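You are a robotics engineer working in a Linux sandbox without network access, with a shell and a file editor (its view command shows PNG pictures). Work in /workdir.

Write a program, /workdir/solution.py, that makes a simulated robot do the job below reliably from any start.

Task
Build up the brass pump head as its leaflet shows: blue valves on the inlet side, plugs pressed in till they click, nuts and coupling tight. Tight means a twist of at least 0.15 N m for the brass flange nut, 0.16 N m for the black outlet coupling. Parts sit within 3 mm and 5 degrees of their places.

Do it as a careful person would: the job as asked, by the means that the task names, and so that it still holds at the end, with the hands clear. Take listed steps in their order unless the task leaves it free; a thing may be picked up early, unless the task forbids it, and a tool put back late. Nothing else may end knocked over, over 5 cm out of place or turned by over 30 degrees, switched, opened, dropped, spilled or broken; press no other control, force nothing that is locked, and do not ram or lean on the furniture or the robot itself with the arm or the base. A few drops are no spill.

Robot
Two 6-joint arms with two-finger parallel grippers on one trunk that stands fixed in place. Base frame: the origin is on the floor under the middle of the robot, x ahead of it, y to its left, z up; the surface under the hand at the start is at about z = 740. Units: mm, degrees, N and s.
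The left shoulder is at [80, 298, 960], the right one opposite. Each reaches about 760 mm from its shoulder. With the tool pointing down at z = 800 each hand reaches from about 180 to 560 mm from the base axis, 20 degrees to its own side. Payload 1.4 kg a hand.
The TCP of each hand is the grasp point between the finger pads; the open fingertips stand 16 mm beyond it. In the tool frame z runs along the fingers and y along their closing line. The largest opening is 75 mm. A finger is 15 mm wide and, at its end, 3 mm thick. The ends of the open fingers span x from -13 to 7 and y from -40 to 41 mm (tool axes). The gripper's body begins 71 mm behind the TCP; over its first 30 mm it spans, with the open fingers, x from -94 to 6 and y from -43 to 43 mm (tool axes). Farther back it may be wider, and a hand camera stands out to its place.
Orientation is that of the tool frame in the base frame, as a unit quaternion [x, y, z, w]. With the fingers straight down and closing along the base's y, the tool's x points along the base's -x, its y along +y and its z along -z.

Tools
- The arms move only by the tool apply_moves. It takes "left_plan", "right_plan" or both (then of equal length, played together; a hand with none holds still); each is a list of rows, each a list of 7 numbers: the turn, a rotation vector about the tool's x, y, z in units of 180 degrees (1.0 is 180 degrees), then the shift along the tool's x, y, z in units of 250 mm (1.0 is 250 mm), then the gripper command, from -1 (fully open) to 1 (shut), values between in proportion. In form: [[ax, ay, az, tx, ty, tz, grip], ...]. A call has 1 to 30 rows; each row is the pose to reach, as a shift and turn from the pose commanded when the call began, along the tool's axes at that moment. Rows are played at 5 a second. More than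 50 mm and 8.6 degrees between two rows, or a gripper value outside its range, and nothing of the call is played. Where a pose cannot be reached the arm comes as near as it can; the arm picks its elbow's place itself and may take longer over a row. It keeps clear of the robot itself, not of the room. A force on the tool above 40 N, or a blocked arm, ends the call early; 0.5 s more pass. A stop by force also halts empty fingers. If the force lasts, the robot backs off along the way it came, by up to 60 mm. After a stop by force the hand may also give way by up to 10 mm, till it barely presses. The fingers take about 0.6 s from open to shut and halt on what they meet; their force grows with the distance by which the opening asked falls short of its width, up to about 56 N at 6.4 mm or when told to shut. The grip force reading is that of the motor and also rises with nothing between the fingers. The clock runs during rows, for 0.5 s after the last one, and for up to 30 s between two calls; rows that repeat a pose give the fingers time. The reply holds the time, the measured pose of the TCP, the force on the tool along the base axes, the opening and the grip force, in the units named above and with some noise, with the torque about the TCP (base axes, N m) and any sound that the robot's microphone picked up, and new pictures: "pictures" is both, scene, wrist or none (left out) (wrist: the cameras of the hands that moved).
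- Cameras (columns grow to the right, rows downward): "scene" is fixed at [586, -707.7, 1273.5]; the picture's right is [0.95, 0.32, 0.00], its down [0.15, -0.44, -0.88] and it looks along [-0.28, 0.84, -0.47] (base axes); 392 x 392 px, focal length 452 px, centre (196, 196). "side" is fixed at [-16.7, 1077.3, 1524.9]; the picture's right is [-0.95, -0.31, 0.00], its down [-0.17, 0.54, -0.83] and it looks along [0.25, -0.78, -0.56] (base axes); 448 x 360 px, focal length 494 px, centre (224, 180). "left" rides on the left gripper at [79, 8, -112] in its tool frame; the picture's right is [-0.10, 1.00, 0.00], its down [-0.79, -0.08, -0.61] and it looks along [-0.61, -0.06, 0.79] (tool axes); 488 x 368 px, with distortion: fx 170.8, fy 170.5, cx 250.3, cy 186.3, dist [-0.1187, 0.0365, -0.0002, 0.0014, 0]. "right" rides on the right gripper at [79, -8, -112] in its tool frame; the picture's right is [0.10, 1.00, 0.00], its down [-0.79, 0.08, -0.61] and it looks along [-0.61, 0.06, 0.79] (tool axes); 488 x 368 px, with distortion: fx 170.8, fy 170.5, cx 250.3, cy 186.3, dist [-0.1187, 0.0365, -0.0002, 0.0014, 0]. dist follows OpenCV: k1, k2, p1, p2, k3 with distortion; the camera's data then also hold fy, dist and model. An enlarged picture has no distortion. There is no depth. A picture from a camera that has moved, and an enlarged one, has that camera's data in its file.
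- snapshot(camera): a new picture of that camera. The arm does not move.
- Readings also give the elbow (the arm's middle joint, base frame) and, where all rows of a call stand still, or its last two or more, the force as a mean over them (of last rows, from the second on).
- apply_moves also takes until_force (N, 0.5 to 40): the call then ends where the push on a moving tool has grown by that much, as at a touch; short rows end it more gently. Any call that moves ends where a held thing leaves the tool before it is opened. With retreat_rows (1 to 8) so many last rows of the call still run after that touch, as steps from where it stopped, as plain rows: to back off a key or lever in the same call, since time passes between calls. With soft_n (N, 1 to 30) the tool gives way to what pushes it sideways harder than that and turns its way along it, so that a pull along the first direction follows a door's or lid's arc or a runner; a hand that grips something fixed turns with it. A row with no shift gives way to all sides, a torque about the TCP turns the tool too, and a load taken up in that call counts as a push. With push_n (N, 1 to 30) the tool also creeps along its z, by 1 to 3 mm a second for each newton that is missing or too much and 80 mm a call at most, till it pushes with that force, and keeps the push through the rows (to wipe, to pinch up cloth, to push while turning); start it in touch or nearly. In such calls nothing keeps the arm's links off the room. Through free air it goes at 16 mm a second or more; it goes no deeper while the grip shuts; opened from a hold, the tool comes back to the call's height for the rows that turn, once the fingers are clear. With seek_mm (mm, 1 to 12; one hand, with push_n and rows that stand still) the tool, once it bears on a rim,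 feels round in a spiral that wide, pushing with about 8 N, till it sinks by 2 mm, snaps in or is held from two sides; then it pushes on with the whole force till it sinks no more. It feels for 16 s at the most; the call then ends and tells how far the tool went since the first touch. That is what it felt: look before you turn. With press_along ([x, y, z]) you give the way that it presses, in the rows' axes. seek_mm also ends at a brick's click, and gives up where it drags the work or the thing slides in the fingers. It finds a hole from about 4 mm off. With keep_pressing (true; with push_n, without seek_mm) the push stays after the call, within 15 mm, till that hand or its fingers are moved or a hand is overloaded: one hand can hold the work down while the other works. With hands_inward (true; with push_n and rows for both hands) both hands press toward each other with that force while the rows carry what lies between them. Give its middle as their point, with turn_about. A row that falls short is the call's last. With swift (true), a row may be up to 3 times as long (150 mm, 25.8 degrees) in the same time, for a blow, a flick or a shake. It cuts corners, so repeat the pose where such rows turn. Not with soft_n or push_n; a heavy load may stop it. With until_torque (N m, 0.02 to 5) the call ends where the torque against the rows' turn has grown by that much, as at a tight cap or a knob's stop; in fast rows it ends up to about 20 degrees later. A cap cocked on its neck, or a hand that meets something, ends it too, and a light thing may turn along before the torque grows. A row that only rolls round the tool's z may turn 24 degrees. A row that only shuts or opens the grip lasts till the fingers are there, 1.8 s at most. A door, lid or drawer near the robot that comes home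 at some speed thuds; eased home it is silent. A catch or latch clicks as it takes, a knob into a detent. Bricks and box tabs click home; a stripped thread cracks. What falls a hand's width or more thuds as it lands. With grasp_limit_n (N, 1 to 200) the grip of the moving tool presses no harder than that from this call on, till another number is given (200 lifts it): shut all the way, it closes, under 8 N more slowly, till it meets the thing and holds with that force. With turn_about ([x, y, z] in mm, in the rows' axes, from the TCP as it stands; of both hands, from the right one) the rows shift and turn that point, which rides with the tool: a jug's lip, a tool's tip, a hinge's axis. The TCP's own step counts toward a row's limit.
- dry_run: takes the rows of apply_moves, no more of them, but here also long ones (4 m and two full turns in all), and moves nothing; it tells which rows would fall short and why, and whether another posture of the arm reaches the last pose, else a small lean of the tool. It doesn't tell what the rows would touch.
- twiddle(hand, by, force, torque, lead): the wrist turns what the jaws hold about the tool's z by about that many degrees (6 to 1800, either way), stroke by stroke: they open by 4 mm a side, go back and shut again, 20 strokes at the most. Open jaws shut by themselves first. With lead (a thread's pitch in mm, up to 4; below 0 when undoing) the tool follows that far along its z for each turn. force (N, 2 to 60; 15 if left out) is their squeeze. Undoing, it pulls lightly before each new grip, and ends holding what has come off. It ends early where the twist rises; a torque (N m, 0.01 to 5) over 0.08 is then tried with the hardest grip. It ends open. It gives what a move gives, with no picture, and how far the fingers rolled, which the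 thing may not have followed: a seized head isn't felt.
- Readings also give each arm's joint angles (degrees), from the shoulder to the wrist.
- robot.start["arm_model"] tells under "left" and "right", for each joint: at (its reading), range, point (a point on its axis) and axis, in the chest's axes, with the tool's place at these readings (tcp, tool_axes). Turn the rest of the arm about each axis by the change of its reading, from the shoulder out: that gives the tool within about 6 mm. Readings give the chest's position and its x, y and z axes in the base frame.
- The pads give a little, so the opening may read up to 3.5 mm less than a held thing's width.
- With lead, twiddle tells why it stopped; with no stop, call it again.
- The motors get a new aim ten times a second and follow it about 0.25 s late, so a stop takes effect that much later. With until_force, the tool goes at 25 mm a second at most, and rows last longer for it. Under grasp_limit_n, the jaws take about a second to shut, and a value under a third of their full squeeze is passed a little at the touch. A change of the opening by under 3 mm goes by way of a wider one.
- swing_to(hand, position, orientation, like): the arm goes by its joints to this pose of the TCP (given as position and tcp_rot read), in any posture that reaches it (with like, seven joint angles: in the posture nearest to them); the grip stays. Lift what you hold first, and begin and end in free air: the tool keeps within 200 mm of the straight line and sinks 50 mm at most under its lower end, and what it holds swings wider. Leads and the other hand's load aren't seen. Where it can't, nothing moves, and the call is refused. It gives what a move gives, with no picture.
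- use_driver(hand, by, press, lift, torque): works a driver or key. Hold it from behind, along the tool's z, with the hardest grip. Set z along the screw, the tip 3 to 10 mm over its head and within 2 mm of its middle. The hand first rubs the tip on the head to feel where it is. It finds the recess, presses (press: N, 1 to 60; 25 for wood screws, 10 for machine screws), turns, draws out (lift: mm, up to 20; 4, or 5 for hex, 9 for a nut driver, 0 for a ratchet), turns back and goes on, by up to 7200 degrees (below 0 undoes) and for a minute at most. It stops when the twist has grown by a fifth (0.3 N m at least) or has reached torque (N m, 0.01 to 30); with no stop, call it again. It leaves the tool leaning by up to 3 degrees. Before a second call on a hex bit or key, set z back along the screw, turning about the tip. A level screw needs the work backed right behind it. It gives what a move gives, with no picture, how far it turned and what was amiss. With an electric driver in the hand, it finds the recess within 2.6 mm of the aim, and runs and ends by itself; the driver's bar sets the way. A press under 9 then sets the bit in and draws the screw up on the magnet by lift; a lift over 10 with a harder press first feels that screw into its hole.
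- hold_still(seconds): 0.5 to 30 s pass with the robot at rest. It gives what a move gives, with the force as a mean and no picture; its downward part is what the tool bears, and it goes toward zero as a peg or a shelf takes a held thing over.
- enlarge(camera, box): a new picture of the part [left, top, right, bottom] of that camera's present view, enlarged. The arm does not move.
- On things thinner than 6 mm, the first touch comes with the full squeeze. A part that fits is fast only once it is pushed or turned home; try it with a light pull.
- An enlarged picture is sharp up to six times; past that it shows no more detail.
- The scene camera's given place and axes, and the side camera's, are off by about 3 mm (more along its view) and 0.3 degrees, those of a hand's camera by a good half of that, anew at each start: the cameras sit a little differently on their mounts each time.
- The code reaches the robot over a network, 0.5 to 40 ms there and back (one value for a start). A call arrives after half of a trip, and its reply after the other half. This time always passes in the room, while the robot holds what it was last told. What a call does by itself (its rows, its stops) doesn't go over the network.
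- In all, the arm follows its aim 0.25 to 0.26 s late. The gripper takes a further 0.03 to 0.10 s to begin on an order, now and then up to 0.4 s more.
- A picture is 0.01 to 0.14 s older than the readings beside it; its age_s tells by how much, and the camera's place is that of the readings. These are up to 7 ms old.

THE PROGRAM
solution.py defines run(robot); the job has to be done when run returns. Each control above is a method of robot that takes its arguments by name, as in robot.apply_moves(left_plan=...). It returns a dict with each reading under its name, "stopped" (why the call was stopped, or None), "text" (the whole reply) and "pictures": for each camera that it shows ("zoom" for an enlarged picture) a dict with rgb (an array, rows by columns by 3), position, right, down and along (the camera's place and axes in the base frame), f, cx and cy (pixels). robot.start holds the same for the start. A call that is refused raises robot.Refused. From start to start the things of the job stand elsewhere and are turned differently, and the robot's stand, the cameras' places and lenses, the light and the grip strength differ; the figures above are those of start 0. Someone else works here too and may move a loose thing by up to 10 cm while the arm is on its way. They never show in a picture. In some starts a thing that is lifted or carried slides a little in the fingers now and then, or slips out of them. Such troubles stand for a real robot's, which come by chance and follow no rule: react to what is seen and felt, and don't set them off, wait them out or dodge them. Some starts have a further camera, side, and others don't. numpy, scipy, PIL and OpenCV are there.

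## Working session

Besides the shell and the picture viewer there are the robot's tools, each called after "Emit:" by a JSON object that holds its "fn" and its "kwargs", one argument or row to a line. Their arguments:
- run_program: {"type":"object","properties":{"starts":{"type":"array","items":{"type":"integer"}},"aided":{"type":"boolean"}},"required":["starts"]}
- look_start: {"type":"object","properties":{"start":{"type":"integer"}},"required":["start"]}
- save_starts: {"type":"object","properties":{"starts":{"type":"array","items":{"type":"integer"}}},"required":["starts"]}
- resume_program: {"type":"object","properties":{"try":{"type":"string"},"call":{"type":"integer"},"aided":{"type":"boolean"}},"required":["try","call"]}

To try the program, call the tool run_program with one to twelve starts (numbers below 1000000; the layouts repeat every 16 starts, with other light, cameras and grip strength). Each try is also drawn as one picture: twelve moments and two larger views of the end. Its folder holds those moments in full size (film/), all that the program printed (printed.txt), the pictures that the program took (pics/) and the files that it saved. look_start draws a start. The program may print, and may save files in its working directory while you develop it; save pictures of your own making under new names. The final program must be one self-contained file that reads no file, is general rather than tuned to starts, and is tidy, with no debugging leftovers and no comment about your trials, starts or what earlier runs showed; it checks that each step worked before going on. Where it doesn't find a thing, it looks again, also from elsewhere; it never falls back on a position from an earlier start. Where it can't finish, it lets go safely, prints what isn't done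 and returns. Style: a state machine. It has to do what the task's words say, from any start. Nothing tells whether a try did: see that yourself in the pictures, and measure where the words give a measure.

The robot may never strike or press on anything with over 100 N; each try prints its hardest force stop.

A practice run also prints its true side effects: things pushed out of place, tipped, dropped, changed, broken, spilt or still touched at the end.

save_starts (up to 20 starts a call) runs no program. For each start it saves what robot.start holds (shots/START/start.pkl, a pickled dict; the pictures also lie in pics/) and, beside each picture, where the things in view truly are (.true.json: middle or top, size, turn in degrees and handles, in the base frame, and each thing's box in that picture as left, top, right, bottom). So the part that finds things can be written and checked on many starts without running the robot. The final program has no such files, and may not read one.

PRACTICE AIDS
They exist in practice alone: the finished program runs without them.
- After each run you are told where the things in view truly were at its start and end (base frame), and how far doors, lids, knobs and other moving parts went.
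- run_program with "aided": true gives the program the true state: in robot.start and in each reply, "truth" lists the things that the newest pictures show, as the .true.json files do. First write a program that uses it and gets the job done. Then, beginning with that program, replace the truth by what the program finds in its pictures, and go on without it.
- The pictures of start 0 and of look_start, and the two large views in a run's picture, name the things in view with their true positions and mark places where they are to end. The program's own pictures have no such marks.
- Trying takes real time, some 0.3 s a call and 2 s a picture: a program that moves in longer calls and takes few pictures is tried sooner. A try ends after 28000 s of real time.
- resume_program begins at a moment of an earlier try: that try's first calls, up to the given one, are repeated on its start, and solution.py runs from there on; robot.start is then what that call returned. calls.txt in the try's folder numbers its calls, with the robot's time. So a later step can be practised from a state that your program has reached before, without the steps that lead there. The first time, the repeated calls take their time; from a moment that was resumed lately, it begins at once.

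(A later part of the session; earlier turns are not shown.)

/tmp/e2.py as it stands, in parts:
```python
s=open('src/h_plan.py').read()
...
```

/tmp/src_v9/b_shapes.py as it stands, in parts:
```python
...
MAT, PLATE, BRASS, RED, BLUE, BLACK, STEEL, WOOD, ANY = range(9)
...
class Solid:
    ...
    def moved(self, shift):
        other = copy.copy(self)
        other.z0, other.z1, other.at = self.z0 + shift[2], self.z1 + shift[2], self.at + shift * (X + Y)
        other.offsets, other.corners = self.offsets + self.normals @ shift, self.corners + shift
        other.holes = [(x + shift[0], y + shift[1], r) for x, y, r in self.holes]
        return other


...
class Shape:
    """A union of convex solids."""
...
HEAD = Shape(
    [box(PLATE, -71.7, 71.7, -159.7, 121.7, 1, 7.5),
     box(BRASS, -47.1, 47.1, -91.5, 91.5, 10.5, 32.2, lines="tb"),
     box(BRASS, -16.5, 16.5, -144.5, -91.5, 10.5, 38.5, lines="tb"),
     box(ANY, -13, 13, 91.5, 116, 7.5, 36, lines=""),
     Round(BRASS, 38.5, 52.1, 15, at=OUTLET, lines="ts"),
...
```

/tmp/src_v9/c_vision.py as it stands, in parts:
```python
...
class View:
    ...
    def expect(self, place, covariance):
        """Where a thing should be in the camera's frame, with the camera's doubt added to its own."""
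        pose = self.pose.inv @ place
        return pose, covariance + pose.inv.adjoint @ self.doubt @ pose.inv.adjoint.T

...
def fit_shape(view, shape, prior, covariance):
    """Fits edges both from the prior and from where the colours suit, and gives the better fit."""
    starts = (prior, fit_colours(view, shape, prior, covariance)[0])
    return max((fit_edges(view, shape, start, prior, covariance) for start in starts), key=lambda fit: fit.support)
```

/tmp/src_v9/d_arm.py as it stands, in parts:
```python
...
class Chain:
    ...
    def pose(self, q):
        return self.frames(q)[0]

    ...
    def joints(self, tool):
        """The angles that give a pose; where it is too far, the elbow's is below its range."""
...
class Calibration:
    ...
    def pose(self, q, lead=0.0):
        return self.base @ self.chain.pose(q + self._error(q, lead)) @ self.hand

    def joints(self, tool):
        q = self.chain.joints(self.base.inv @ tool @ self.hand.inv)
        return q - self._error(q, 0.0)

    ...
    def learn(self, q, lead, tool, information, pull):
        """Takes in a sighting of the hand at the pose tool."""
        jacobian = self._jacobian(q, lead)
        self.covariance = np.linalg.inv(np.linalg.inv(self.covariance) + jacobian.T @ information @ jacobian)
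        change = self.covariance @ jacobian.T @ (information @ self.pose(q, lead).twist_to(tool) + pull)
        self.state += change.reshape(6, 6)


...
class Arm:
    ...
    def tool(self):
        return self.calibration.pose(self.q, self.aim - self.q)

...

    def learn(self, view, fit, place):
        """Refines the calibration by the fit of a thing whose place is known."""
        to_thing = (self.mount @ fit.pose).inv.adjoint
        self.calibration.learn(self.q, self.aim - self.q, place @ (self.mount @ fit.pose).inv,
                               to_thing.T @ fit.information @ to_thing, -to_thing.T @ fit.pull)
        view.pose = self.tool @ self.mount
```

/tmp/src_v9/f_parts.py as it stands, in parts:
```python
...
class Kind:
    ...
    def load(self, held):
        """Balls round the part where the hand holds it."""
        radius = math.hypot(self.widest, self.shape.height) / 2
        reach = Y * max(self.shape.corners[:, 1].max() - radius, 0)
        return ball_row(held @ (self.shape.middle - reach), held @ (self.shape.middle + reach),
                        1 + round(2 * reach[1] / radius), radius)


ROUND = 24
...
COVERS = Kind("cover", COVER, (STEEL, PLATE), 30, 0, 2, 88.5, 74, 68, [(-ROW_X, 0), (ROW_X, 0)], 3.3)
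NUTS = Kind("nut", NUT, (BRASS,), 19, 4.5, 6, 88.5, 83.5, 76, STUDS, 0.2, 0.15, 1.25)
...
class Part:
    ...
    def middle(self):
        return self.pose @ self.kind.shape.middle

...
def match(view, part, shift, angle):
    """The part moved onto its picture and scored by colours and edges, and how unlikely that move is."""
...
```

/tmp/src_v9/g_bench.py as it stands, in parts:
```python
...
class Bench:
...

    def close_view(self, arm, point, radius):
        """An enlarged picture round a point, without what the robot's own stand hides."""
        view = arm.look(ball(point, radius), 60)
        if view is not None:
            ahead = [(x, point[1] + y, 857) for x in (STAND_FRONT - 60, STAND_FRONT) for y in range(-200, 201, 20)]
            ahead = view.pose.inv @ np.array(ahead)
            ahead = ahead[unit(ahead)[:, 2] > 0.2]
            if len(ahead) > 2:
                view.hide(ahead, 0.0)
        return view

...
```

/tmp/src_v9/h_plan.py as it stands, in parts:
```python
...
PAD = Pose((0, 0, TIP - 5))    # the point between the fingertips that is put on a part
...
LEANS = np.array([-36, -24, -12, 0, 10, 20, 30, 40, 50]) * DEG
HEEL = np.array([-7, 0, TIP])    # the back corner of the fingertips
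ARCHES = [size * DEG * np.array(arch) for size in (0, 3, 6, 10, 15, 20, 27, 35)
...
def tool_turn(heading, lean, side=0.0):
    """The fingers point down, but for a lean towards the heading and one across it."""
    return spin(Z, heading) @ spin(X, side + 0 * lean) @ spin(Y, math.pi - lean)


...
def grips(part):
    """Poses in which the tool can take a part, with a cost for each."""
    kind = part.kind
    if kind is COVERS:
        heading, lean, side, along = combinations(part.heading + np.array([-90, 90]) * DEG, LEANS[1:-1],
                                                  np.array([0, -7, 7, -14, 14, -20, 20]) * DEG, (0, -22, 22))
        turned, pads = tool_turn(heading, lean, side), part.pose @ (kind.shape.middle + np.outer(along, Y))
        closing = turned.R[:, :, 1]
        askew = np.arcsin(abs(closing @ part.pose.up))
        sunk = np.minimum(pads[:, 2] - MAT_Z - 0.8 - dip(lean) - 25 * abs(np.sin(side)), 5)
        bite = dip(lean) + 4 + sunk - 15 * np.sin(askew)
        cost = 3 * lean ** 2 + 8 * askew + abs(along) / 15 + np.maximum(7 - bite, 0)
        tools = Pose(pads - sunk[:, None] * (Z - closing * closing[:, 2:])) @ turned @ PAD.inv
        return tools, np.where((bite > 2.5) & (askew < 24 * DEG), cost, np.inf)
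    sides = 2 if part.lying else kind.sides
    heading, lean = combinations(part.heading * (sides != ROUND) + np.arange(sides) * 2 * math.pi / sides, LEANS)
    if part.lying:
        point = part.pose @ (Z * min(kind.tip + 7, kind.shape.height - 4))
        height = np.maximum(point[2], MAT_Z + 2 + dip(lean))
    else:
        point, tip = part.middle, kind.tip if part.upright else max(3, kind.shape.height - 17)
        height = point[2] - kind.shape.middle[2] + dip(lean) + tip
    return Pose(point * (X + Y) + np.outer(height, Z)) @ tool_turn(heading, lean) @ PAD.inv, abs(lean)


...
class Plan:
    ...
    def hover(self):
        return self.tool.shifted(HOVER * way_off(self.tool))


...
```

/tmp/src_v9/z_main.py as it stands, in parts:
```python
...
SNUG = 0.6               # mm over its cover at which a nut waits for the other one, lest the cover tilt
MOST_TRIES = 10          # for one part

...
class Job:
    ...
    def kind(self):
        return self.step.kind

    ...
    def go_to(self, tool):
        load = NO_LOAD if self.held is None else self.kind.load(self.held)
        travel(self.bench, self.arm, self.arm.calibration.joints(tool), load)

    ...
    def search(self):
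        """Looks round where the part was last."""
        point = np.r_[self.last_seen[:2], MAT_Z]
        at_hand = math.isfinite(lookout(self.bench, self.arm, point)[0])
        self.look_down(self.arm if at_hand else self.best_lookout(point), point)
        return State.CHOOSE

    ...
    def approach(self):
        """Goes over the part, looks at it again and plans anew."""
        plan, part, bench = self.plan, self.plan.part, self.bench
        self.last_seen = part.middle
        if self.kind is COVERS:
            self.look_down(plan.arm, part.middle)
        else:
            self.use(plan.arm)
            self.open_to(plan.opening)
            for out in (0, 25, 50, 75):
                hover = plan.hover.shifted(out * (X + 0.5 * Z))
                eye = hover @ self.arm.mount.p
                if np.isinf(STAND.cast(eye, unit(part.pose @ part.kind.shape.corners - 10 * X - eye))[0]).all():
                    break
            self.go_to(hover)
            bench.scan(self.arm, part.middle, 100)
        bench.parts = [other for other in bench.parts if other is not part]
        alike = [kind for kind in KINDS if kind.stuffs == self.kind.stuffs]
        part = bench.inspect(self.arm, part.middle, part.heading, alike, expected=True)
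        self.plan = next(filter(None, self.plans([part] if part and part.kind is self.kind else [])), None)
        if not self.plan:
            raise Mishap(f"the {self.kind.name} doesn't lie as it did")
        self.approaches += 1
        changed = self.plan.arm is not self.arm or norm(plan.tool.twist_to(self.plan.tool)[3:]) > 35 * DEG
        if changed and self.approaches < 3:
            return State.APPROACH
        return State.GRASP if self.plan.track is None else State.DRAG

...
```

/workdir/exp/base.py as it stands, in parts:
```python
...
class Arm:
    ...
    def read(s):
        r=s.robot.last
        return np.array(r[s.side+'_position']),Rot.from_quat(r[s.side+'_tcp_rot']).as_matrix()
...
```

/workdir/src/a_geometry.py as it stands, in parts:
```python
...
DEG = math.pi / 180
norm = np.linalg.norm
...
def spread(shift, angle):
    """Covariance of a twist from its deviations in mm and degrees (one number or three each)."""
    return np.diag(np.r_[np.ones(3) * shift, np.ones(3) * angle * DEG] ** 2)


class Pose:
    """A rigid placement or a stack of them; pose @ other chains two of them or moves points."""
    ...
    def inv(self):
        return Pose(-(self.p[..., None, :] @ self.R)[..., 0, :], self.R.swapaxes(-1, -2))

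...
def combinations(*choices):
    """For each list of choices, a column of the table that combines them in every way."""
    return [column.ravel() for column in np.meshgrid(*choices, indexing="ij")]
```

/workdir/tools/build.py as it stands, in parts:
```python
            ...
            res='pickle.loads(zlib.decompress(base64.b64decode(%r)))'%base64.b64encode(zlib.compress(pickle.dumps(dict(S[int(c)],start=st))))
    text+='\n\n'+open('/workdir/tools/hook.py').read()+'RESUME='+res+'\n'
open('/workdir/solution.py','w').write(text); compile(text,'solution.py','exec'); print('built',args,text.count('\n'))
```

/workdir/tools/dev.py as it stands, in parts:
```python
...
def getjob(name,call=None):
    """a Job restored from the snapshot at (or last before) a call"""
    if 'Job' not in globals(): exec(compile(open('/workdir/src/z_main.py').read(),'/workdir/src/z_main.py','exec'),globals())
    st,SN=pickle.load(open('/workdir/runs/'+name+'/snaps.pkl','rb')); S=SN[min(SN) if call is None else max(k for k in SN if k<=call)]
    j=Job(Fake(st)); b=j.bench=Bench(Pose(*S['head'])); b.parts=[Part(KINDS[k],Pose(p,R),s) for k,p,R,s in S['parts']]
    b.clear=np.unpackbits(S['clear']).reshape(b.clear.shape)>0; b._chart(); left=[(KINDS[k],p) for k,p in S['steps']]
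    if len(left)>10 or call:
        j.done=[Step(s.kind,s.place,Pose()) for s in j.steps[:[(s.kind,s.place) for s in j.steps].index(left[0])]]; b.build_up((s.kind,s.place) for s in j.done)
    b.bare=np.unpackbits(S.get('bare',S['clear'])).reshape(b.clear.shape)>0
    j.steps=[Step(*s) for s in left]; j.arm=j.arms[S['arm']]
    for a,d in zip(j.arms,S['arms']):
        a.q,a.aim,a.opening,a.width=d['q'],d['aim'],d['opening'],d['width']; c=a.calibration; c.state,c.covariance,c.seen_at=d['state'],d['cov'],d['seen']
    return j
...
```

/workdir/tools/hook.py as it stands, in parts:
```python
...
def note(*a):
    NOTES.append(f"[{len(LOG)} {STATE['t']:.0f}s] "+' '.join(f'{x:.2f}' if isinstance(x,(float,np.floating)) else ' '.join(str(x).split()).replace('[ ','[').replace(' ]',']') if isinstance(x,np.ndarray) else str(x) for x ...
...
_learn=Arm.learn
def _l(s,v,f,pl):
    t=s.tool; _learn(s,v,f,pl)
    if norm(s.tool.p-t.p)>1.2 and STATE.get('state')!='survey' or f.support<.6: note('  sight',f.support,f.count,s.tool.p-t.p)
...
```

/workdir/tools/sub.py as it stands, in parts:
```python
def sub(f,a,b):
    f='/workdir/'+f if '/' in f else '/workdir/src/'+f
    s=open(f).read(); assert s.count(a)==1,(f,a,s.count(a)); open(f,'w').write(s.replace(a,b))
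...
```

View /workdir/view/map.png

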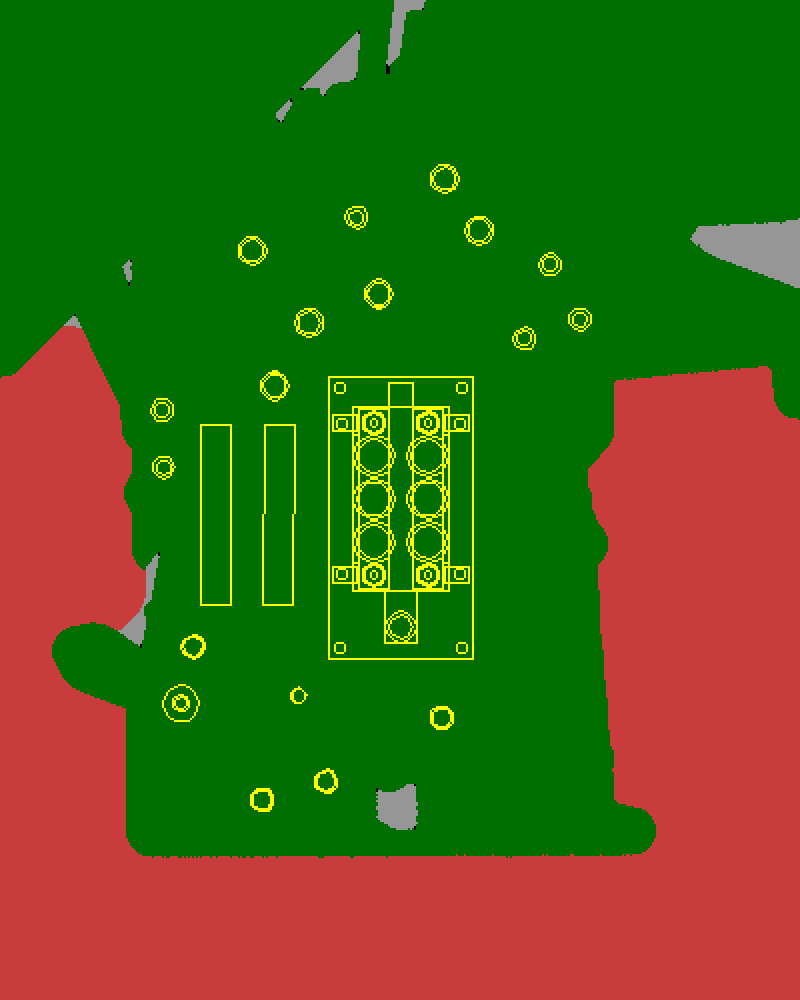

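```bash
cd /workdir && cat > /tmp/ts.py <<'EOF'
from dev import *
import re
n=0
for d in sorted(glob.glob('runs/0[12]*')):
    if not os.path.exists(d+'/notes.txt') or not os.path.exists(d+'/snaps.pkl'): continue
    N=open(d+'/notes.txt').read()
    if 'left the tool' not in N: continue
    st,LOG,_=pickle.load(open(d+'/log.pkl','rb')); SN=pickle.load(open(d+'/snaps.pkl','rb'))[1]
    if not SN: continue
    H=Pose(*SN[min(SN)]['head']); state=kind=''; L=N.split('\n')
    for i,l in enumerate(L):
        m=re.match(r'\[(\d+) \d+s\] +([A-Z_]+) ?([a-z ]*)',l)
        if m and m[2] not in('MISHAP','TW'): state=m[2]; kind=m[3] if state=='CHOOSE' else kind
        if '>>' in l and 'left the tool' in l:
            k=int(l[1:].split()[0]); r=LOG[k-1]['rep']; side='left' if '(left' in r['stopped'] else 'right'
            p=H.inv@np.array(r[side+'_position'])
            print(d[5:],k,state,kind,re.search(r'row \d+',r['stopped'])[0],'/',len(LOG[k-1]['kw'][side+'_plan']),p.round(),'OVER PLATE' if abs(p[0])<80 and -168<p[1]<130 else '')
EOF
./py /tmp/ts.py
```

```text
015_start19 461 STROKE nut  row 20 / 20 [-11. -94.  95.] OVER PLATE
015_start19 469 STROKE nut  row 18 / 20 [-12. -94.  93.] OVER PLATE
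015_start19 477 STROKE nut  row 20 / 20 [-12. -96.  94.] OVER PLATE
015_start19 514 TIGHT nut  row 1 / 2 [-13. -72. 103.] OVER PLATE
015_start19 740 STROKE nut  row 19 / 19 [-12. -95.  95.] OVER PLATE
015_start19 749 STROKE nut  row 16 / 26 [ -7. -78.  96.] OVER PLATE
015_start19 757 STROKE nut  row 19 / 19 [-11. -95.  95.] OVER PLATE
015_start19 766 STROKE nut  row 1 / 1 [-13. -97.  93.] OVER PLATE
015_start19 991 STROKE nut  row 14 / 24 [ -7. -77.  95.] OVER PLATE
015_start19 999 STROKE nut  row 21 / 21 [-12. -94.  94.] OVER PLATE
015_start19 1008 STROKE nut  row 13 / 22 [ -5. -79.  95.] OVER PLATE
015_start19 1016 STROKE nut  row 13 / 22 [ -7. -80.  95.] OVER PLATE
015_start19 1024 STROKE nut  row 14 / 23 [ -6. -80.  95.] OVER PLATE
015_start19 1060 TIGHT nut  row 1 / 2 [-13. -72. 102.] OVER PLATE
015_start19 1280 STROKE nut  row 14 / 25 [ -8. -77.  95.] OVER PLATE
015_start19 1288 STROKE nut  row 21 / 21 [-13. -96.  90.] OVER PLATE
015_start19 1296 STROKE nut  row 12 / 21 [ -8. -77.  95.] OVER PLATE
015_start19 1304 STROKE nut  row 14 / 24 [ -7. -79.  95.] OVER PLATE
015_start19 1312 STROKE nut  row 12 / 21 [ -7. -77.  95.] OVER PLATE
015_start19 1320 STROKE nut  row 12 / 23 [ -7. -77.  96.] OVER PLATE
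015_start19 1335 STROKE nut  row 15 / 26 [ -8. -76.  96.] OVER PLATE
015_start19 1343 STROKE nut  row 20 / 20 [-12. -96.  95.] OVER PLATE
015_start19 1351 STROKE nut  row 21 / 21 [-13. -97.  93.] OVER PLATE
015_start19 1360 STROKE nut  row 1 / 1 [-11. -96.  92.] OVER PLATE
015_start22 507 STROKE nut  row 22 / 26 [-48. -74.  97.] OVER PLATE
015_start22 524 STROKE nut  row 19 / 21 [-43. -62.  96.] OVER PLATE
015_start22 558 TIGHT nut  row 2 / 2 [-49. -74.  96.] OVER PLATE
015_start22 835 STROKE nut  row 5 / 20 [-30. -80. 109.] OVER PLATE
015_start23 220 GRASP nut  row 6 / 6 [  24. -210.   63.] 
015_start23 554 TIGHT coupling  row 2 / 2 [  18. -122.   98.] OVER PLATE
015_start27 442 STROKE nut  row 18 / 20 [-42. -59. 104.] OVER PLATE
015_start27 450 STROKE nut  row 11 / 23 [-40. -77. 103.] OVER PLATE
015_start27 458 STROKE nut  row 16 / 27 [-40. -77. 104.] OVER PLATE
015_start27 481 STROKE nut  row 17 / 27 [-42. -78. 104.] OVER PLATE
015_start27 496 STROKE nut  row 14 / 23 [-44. -76. 103.] OVER PLATE
015_start27 504 STROKE nut  row 12 / 23 [-41. -77. 104.] OVER PLATE
015_start27 512 STROKE nut  row 15 / 25 [-43. -77. 103.] OVER PLATE
015_start27 545 TIGHT nut  row 2 / 2 [-44. -68. 104.] OVER PLATE
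015_start27 777 STROKE nut  row 15 / 25 [-40. -76. 104.] OVER PLATE
015_start27 785 STROKE nut  row 12 / 23 [-42. -78. 104.] OVER PLATE
015_start27 793 STROKE nut  row 14 / 25 [-41. -77. 103.] OVER PLATE
015_start27 801 STROKE nut  row 12 / 23 [-40. -77. 103.] OVER PLATE
015_start27 817 STROKE nut  row 16 / 26 [-43. -76. 103.] OVER PLATE
015_start27 832 STROKE nut  row 17 / 24 [-44. -72. 103.] OVER PLATE
015_start27 848 STROKE nut  row 15 / 19 [-38. -60. 104.] OVER PLATE
015_start27 864 STROKE nut  row 15 / 26 [-41. -78. 104.] OVER PLATE
015_start27 880 STROKE nut  row 20 / 26 [-43. -62. 103.] OVER PLATE
015_start27 888 STROKE nut  row 13 / 24 [-41. -77. 103.] OVER PLATE
015_start27 896 STROKE nut  row 14 / 24 [-43. -76. 103.] OVER PLATE
015_start27 920 STROKE nut  row 13 / 23 [-41. -78. 104.] OVER PLATE
015_start27 928 STROKE nut  row 14 / 25 [-40. -77. 103.] OVER PLATE
015_start27 936 STROKE nut  row 13 / 23 [-41. -77. 104.] OVER PLATE
015_start27 964 TIGHT nut  row 2 / 2 [-33. -84. 105.] OVER PLATE
015_start27 1160 SCREW nut  row 14 / 27 [-40. -82. 104.] OVER PLATE
015_start27 1170 STROKE nut  row 1 / 1 [-29. -51. 106.] OVER PLATE
015_start27 1412 STROKE nut  row 14 / 24 [-43. -78. 103.] OVER PLATE
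015_start27 1420 STROKE nut  row 13 / 23 [-41. -78. 104.] OVER PLATE
015_start27 1428 STROKE nut  row 14 / 25 [-42. -78. 104.] OVER PLATE
015_start27 1436 STROKE nut  row 13 / 23 [-40. -76. 104.] OVER PLATE
015_start27 1444 STROKE nut  row 14 / 25 [-40. -76. 103.] OVER PLATE
015_start27 1452 STROKE nut  row 13 / 24 [-41. -76. 104.] OVER PLATE
015_start27 1460 STROKE nut  row 14 / 24 [-41. -79. 104.] OVER PLATE
015_start27 1468 STROKE nut  row 13 / 24 [-40. -77. 104.] OVER PLATE
015_start27 1476 STROKE nut  row 14 / 25 [-41. -77. 103.] OVER PLATE
015_start27 1484 STROKE nut  row 13 / 24 [-40. -76. 104.] OVER PLATE
015_start27 1492 STROKE nut  row 14 / 25 [-41. -76. 104.] OVER PLATE
015_start27 1500 STROKE nut  row 18 / 24 [-42. -62. 104.] OVER PLATE
015_start27 1509 STROKE nut  row 18 / 27 [-43. -75. 103.] OVER PLATE
015_start27 1524 STROKE nut  row 14 / 25 [-41. -77. 104.] OVER PLATE
015_start27 1532 STROKE nut  row 13 / 24 [-43. -77. 103.] OVER PLATE
015_start27 1555 STROKE nut  row 9 / 23 [-34. -78. 104.] OVER PLATE
015_start27 1591 TIGHT nut  row 1 / 1 [-11. -71. 107.] OVER PLATE
017_start33 84 CARRY cover  row 1 / 6 [-18.  11. 125.] OVER PLATE
017_start42 123 CARRY cover  row 6 / 6 [-31.  -3. 115.] OVER PLATE
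018_start51 74 CARRY cover  row 1 / 6 [-125.  -11.   79.] 
018_start55 303 CARRY coupling  row 2 / 8 [-179. -144.   72.] 
019_start64 651 TIGHTEN nut  row 6 / 13 [-47. -86.  96.] OVER PLATE
019_start65 611 TIGHTEN nut  row 4 / 9 [-13. -74. 101.] OVER PLATE
019_start65 809 ENGAGE nut  row 11 / 11 [-10.  78.  98.] OVER PLATE
019_start65 818 ENGAGE nut  row 11 / 11 [-9. 80. 96.] OVER PLATE
019_start65 833 ENGAGE nut  row 10 / 13 [-8. 82. 92.] OVER PLATE
019_start72 861 TIGHTEN nut  row 9 / 11 [-34.  60.  99.] OVER PLATE
019_start72 1159 TIGHTEN nut  row 10 / 10 [ 22. -72. 108.] OVER PLATE
019_start74 809 TIGHTEN nut  row 11 / 11 [-18.  51.  99.] OVER PLATE
019_start74 818 ENGAGE nut  row 10 / 10 [-19.  51. 102.] OVER PLATE
019_start74 847 ENGAGE nut  row 11 / 11 [-16.  56. 100.] OVER PLATE
019_start74 856 ENGAGE nut  row 11 / 11 [-19.  50.  99.] OVER PLATE
019_start74 879 TIGHTEN nut  row 1 / 9 [-20.  51. 100.] OVER PLATE
019_start74 894 ENGAGE nut  row 13 / 13 [-13.  57.  98.] OVER PLATE
019_start74 903 ENGAGE nut  row 11 / 13 [-12.  59.  99.] OVER PLATE
019_start76 608 TIGHTEN nut  row 3 / 3 [-39. -68. 106.] OVER PLATE
019_start76 617 ENGAGE nut  row 11 / 11 [-18. -94. 105.] OVER PLATETraceback (most recent call last):
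  File "/tmp/ts.py", line 17, in <module>
    print(d[5:],k,state,kind,re.search(r'row \d+',r['stopped'])[0],'/',len(LOG[k-1]['kw'][side+'_plan']),p.round(),'OVER PLATE' if abs(p[0])<80 and -168<p[1]<130 else '')
                             ~~~~~~~~~~~~~~~~~~~~~~~~~~~~~~~~~~^^^
TypeError: 'NoneType' object is not subscriptable
```

```bash
cd /workdir && sed -i "s/if '>>' in l and 'left the tool' in l:/if '>>' in l and 'left the tool' in l and state in ('GRASP','CARRY','SET_DOWN','RECOVER'):/; s/re.search(r'row \\\\d+',r\['stopped'\])\[0\]/r['stopped'][:18]/" /tmp/ts.py && ./py /tmp/ts.py; grep -c "isn't in its place" runs/02[25]*/notes.txt | grep -v ":0"
```

```text
015_start23 220 GRASP nut  stopped in row 6 ( / 6 [  24. -210.   63.] 
017_start33 84 CARRY cover  stopped in row 1 ( / 6 [-18.  11. 125.] OVER PLATE
017_start42 123 CARRY cover  stopped in row 6 ( / 6 [-31.  -3. 115.] OVER PLATE
018_start51 74 CARRY cover  stopped in row 1 ( / 6 [-125.  -11.   79.] 
018_start55 303 CARRY coupling  stopped in row 2 ( / 8 [-179. -144.   72.] 
022_start104 395 CARRY cover  stopped in row 1 ( / 9 [-193.  -33.   94.] 
025_start112 945 SET_DOWN jetter  stopped in row 1 ( / 15 [-102. -109.   64.] 
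025_start120 782 SET_DOWN nut  stopped in row 1 ( / 18 [-138. -301.   56.] 
```

```bash
cd /workdir && cat > /tmp/tk.py <<'EOF'
import re,sys,glob,numpy as np
for d in sorted(glob.glob(f'runs/{sys.argv[1]}_*')):
    L=open(d+'/notes.txt').read().split('\n'); pos=None; pend=None; print(d)
    for l in L:
        m=re.search(r'identify nut (\S+) \[(\S+) (\S+) ',l)
        if m and float(m[1])>.55 and float(m[3])>-125:
            p=np.array([float(m[2]),float(m[3])])
            if pend: print('  ',pend,'=> moved',(p-pos).round()); pend=None
            pos=p
        if ' rake ' in l: rake=l.split('rake')[1]
        if 'hooked' in l: hook=l.split('hooked')[1]; n=l.split()[0]
        if 'gauge' in l: print('  ',l)
        if 'dragged' in l: pend=f"{n} {pos} {re.sub(r'[.]+ ',' ',rake)} hook{hook} drag{l.split('dragged')[1].split(']')[0]}]"
EOF
python3 /tmp/tk.py 027
```

```text
runs/027_start104
   [71 [727.9 -24.8]  3.81 [18 88 38 -7 -30 -81.] 68.00 [-23.11 -9.52 0.] hook [1.21 0.45 -0.41] drag [-15.06 -5.37 -3.25] => moved [-20.  -6.]
   [93 [713.2 -30.4]  -6.10 [19 82 45 -5 -23 -64.] 64.00 [-69.33 -28.61 0.] hook [0.47 -0.5 0.38] drag [-59.07 -21.09 -4.15] => moved [-58. -20.]
   [111 [658.9 -46. ]  -18.32 [20 70 62 1 3 51.] 52.00 [-39.41 -30.77 0.] hook [-0.59 1.02 0.5] drag [-29.62 -17.53 -2.22] => moved [-36. -24.]
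runs/027_start120
   [72 [730.  -25.4]  10.73 [18 90 38 -13 -31 -78.] 72.00 [-23.13 -9.48 0.] hook [-0.7 -0.16 -1.25] drag [-19.28 -6.28 -3.86] => moved [-19.  -8.]
   [98 [714.2 -29.8]  -1.17 [19 85 41 -1 -29 -75.] 64.00 [-69.32 -28.63 0.] hook [0.49 -0.71 -0.31] drag [-59.18 -21.91 -4.73] => moved [-58. -22.]
   [117 [657.3 -50.1]  -8.07 [19 69 66 -3 3 67.] 52.00 [-15.15 -19.89 0.] hook [0.66 0.62 0.51] drag [-6.98 -5.42 -1.94] => moved [-13.  -9.]
   [135 [645.3 -57.6]  -13.18 [18 67 68 -2 -3 47.] 52.00 [-15.22 -19.83 0.] hook [0.99 1.1 -0.22] drag [-6.07 -5.28 -2.64] => moved [-10.  -9.]
runs/027_start136
   [73 [718.2 -27.5]  -2.65 [19 84 40 -2 -23 -64.] 64.00 [-69.3 -28.69 0.] hook [-1.82 -0.82 -5.88] drag [-64.27 -24.54 -21.15] => moved [ 2. 10.]
   [92 [720.4 -19.5]  3.17 [19 87 35 1 -24 -64.] 64.00 [-69.03 -29.32 0.] hook [0.16 -0.01 -1.52] drag [-63.3 -23.11 -16.93] => moved [-2.  1.]
   [110 [719.7 -13.4]  8.27 [16 91 33 -8 -12 68.] 68.00 [-22.93 -9.96 0.] hook [2.19 1.08 6.94] drag [-18.02 -6.62 -4.61] => moved [-13.  -9.]
   [128 [705.9 -18. ]  -4.89 [18 84 41 -0 -4 62.] 60.00 [-45.82 -20.01 0.] hook [-2.69 -0.56 -5.48] drag [-37.85 -12.37 -6.3] => moved [-34. -15.]
   [146 [670.7 -29.1]  -17.64 [19 71 63 -7 2 66.] 56.00 [-38.9 -31.42 0.] hook [-2.35 0.38 -4.98] drag [-32.15 -19.37 -7.44] => moved [-30. -23.]
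   [169 [637.8 -49.3]  4.91 [19 64 73 -5 2 50.] 52.00 [-58.73 -46.64 0.] hook [-1.9 -0.98 -6.76] drag [-47.94 -33.35 -8.4] => moved [-44. -35.]
runs/027_start24
   [74 [725.5 -27.9]  5.16 [18 87 40 -8 -30 -81.] 68.00 [-23.14 -9.46 0.] hook [-1. -0.11 -2.25] drag [-17.63 -6.13 -6.84] => moved [-19.  -8.]
   [92 [708.2 -33. ]  -6.36 [18 83 42 -2 -3 63.] 60.00 [-69.35 -28.57 0.] hook [-2.31 1.31 -4.21] drag [-60.17 -18.69 -6.48] => moved [-58. -24.]
   [113 [648.7 -54. ]  -7.55 [18 67 67 -3 -3 54.] 52.00 [-15.16 -19.88 0.] hook [0.18 2. -1.63] drag [-8.26 -3.63 -5.83] => moved [-5. -6.]
   [135 [641.9 -57.9]  -8.64 [18 66 69 -3 -3 46.] 52.00 [-15.19 -19.86 0.] hook [0.43 0.53 -2.18] drag [-7.95 -4.31 -6.61] => moved [-2. -5.]
   [153 [638.3 -61.9]  -2.10 [18 65 72 -4 -3 46.] 52.00 [-15.26 -19.8 0.] hook [-0.86 -0.03 -2.77] drag [-8.35 -5.42 -7.07] => moved [-4. -6.]
runs/027_start40
runs/027_start56
   [71 [715.2 -29.7]  -2.45 [19 84 39 -1 -23 -64.] 64.00 [-69.33 -28.6 0.] hook [-2.63 -1.4 -5.75] drag [-65.86 -24.49 -21.13] => moved [-2.  7.]
   [89 [712.9 -18.9]  -6.58 [18 86 38 -5 -4 62.] 64.00 [-68.89 -29.66 0.] hook [-2.09 0.11 -2.61] drag [-60.67 -23.27 -5.87] => moved [-55. -26.]
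runs/027_start8
   [73 [726.6 -35.5]  5.51 [18 88 39 -7 -30 -81.] 68.00 [-24.83 -2.89 0.] hook [0.25 -0.87 -2.64] drag [-16.35 -5.6 -5.15] => moved [-18.  -3.]
   [98 [713.2 -37.4]  -5.02 [20 83 43 -4 -22 -63.] 64.00 [-69.59 -27.97 0.] hook [0.16 -1.54 1.31] drag [-59.69 -25.2 -6.05] => moved [-55. -20.]
   [116 [659.7 -57.1]  -16.87 [20 70 61 1 3 51.] 52.00 [-39.9 -30.13 0.] hook [0.31 -0.27 -1.13] drag [-28.74 -17.91 -3.84] => moved [-33. -18.]
   [134 [626.6 -74.9]  -5.32 [18 62 77 -7 -3 47.] 52.00 [-69.7 -27.69 0.] hook [0.09 0.61 -1.7] drag [-54.81 -21.02 -4.33] => moved [-58. -20.]
runs/027_start88
   [71 [715.3 -34.3]  -1.34 [19 85 38 -1 -23 -63.] 64.00 [-69.5 -28.18 0.] hook [-1.1 -0.44 -4.68] drag [-58.94 -21.83 -8.1] => moved [-58. -18.]
   [88 [660.1 -50. ]  -19.38 [21 69 68 -8 9 63.] 56.00 [-39.61 -30.52 0.] hook [-0.78 0.66 -2.24] drag [-32.68 -18.83 -8.21] => moved [-32. -21.]
```

```bash
cd /workdir && cat > /tmp/ed11.py <<'EOF'
from sub import *
sub('src/d_arm.py', '''    def learn(self, view, fit, place):
        """Refines the calibration by the fit of a thing whose place is known."""
        to_thing = (self.mount @ fit.pose).inv.adjoint
        self.calibration.learn(self.q, self.aim - self.q, place @ (self.mount @ fit.pose).inv,
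                               to_thing.T @ fit.information @ to_thing, -to_thing.T @ fit.pull)
''', '''    def learn(self, view, fit, place, doubt=spread(0, 0)):
        """Refines the calibration by the fit of a thing whose place is known, but for this covariance."""
        to_thing = (self.mount @ fit.pose).inv.adjoint
        to_hand = to_thing.T @ np.linalg.inv(np.eye(6) + fit.information @ doubt)
        self.calibration.learn(self.q, self.aim - self.q, place @ (self.mount @ fit.pose).inv,
                               to_hand @ fit.information @ to_thing, -to_hand @ fit.pull)
''')
sub('src/g_bench.py', '''    def close_view(self''', '''    def gauge(self, arm, part):
        """Calibrates the arm on a loose part, which rests on the mat even if it has been moved."""
        view, doubt = self.close_view(arm, part.middle, 45), part.doubt(8, 15)
        fit = view and fit_shape(view, part.kind.shape, *view.expect(part.pose, doubt))
        note("  gauge", fit and fit.support, fit and (view.pose @ fit.pose).p - part.pose.p)
        if fit and fit.support > 0.6:
            arm.learn(view, fit, part.pose, doubt)
            note("  gauged", (view.pose @ fit.pose).p - part.pose.p)

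    def close_view(self''')
sub('src/h_plan.py', '''    heading, lean = combinations(part.heading * (sides != ROUND) + np.arange(sides) * 2 * math.pi / sides, LEANS)
''', '''    heading, lean = combinations(part.heading * (sides != ROUND) + np.arange(sides) * 2 * math.pi / sides,
                                 np.r_[LEANS, FLATTEST])
''')
sub('src/h_plan.py', '''    return Pose(point * (X + Y) + np.outer(height, Z)) @ tool_turn(heading, lean) @ PAD.inv, abs(lean)
''', '''    tools = Pose(point * (X + Y) + np.outer(height, Z)) @ tool_turn(heading, lean) @ PAD.inv
    return tools, abs(lean) + 4 * (lean == FLATTEST)
''')
sub('src/h_plan.py', '''HEEL = np''', '''FLATTEST = 54 * DEG    # the lean at which the hand's camera just clears the mat
HEEL = np''')
sub('src/z_main.py', '''            self.go_to(hover)
            bench.scan''', '''            self.go_to(hover)
            if plan.track is not None or math.pi - hover.tilt > FLATTEST - DEG:
                bench.gauge(self.arm, part)
            bench.scan''')
sub('src/z_main.py', "MOST_TRIES = 10 ", "MOST_TRIES = 12 ")
sub('tools/hook.py', '''def _l(s,v,f,pl):
    t=s.tool; _learn(s,v,f,pl)''','''def _l(s,v,f,*pl):
    t=s.tool; _learn(s,v,f,*pl)''')
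EOF
./py /tmp/ed11.py && cat > exp/x13.py <<'EOF'
CAP=420
_init=Job.__init__
def _i(j,r):
    _init(j,r); j.steps=[s for s in j.steps if s.kind is NUTS][::-1]
Job.__init__=_i
_FULL=Shape(HEAD.solids+[s.moved(np.r_[p,k.seat]) for k in (COVERS,NUTS) for p in k.places[:3] for s in k.shape.solids])
_things=Bench.things
def _t(b,but=None):
    r=_things(b,but); r[1]=(_FULL,b.head); return r
Bench.things=_t
_plans=Job.plans
def _p(j,parts):
    if not hasattr(j,'far'): j.far=max(parts,key=lambda p:p.middle[0]).middle
    if j.last_seen is not None: j.far=j.last_seen
    part=min(parts,key=lambda p:norm(p.middle-j.far),default=None)
    for p in _plans(j,[part] if part else []):
        if p and p.track is not None: note('  rake',p.cost,np.degrees(p.arm.calibration.joints(p.tool)).round(),180-p.tool.tilt/DEG,p.track[-1])
        yield p
Job.plans=_p
def _c(j): print('got it'); return None
Job.insert=_c
EOF
python3 tools/build.py exp/x13.py
```

```text
built ['exp/x13.py'] 2272
```

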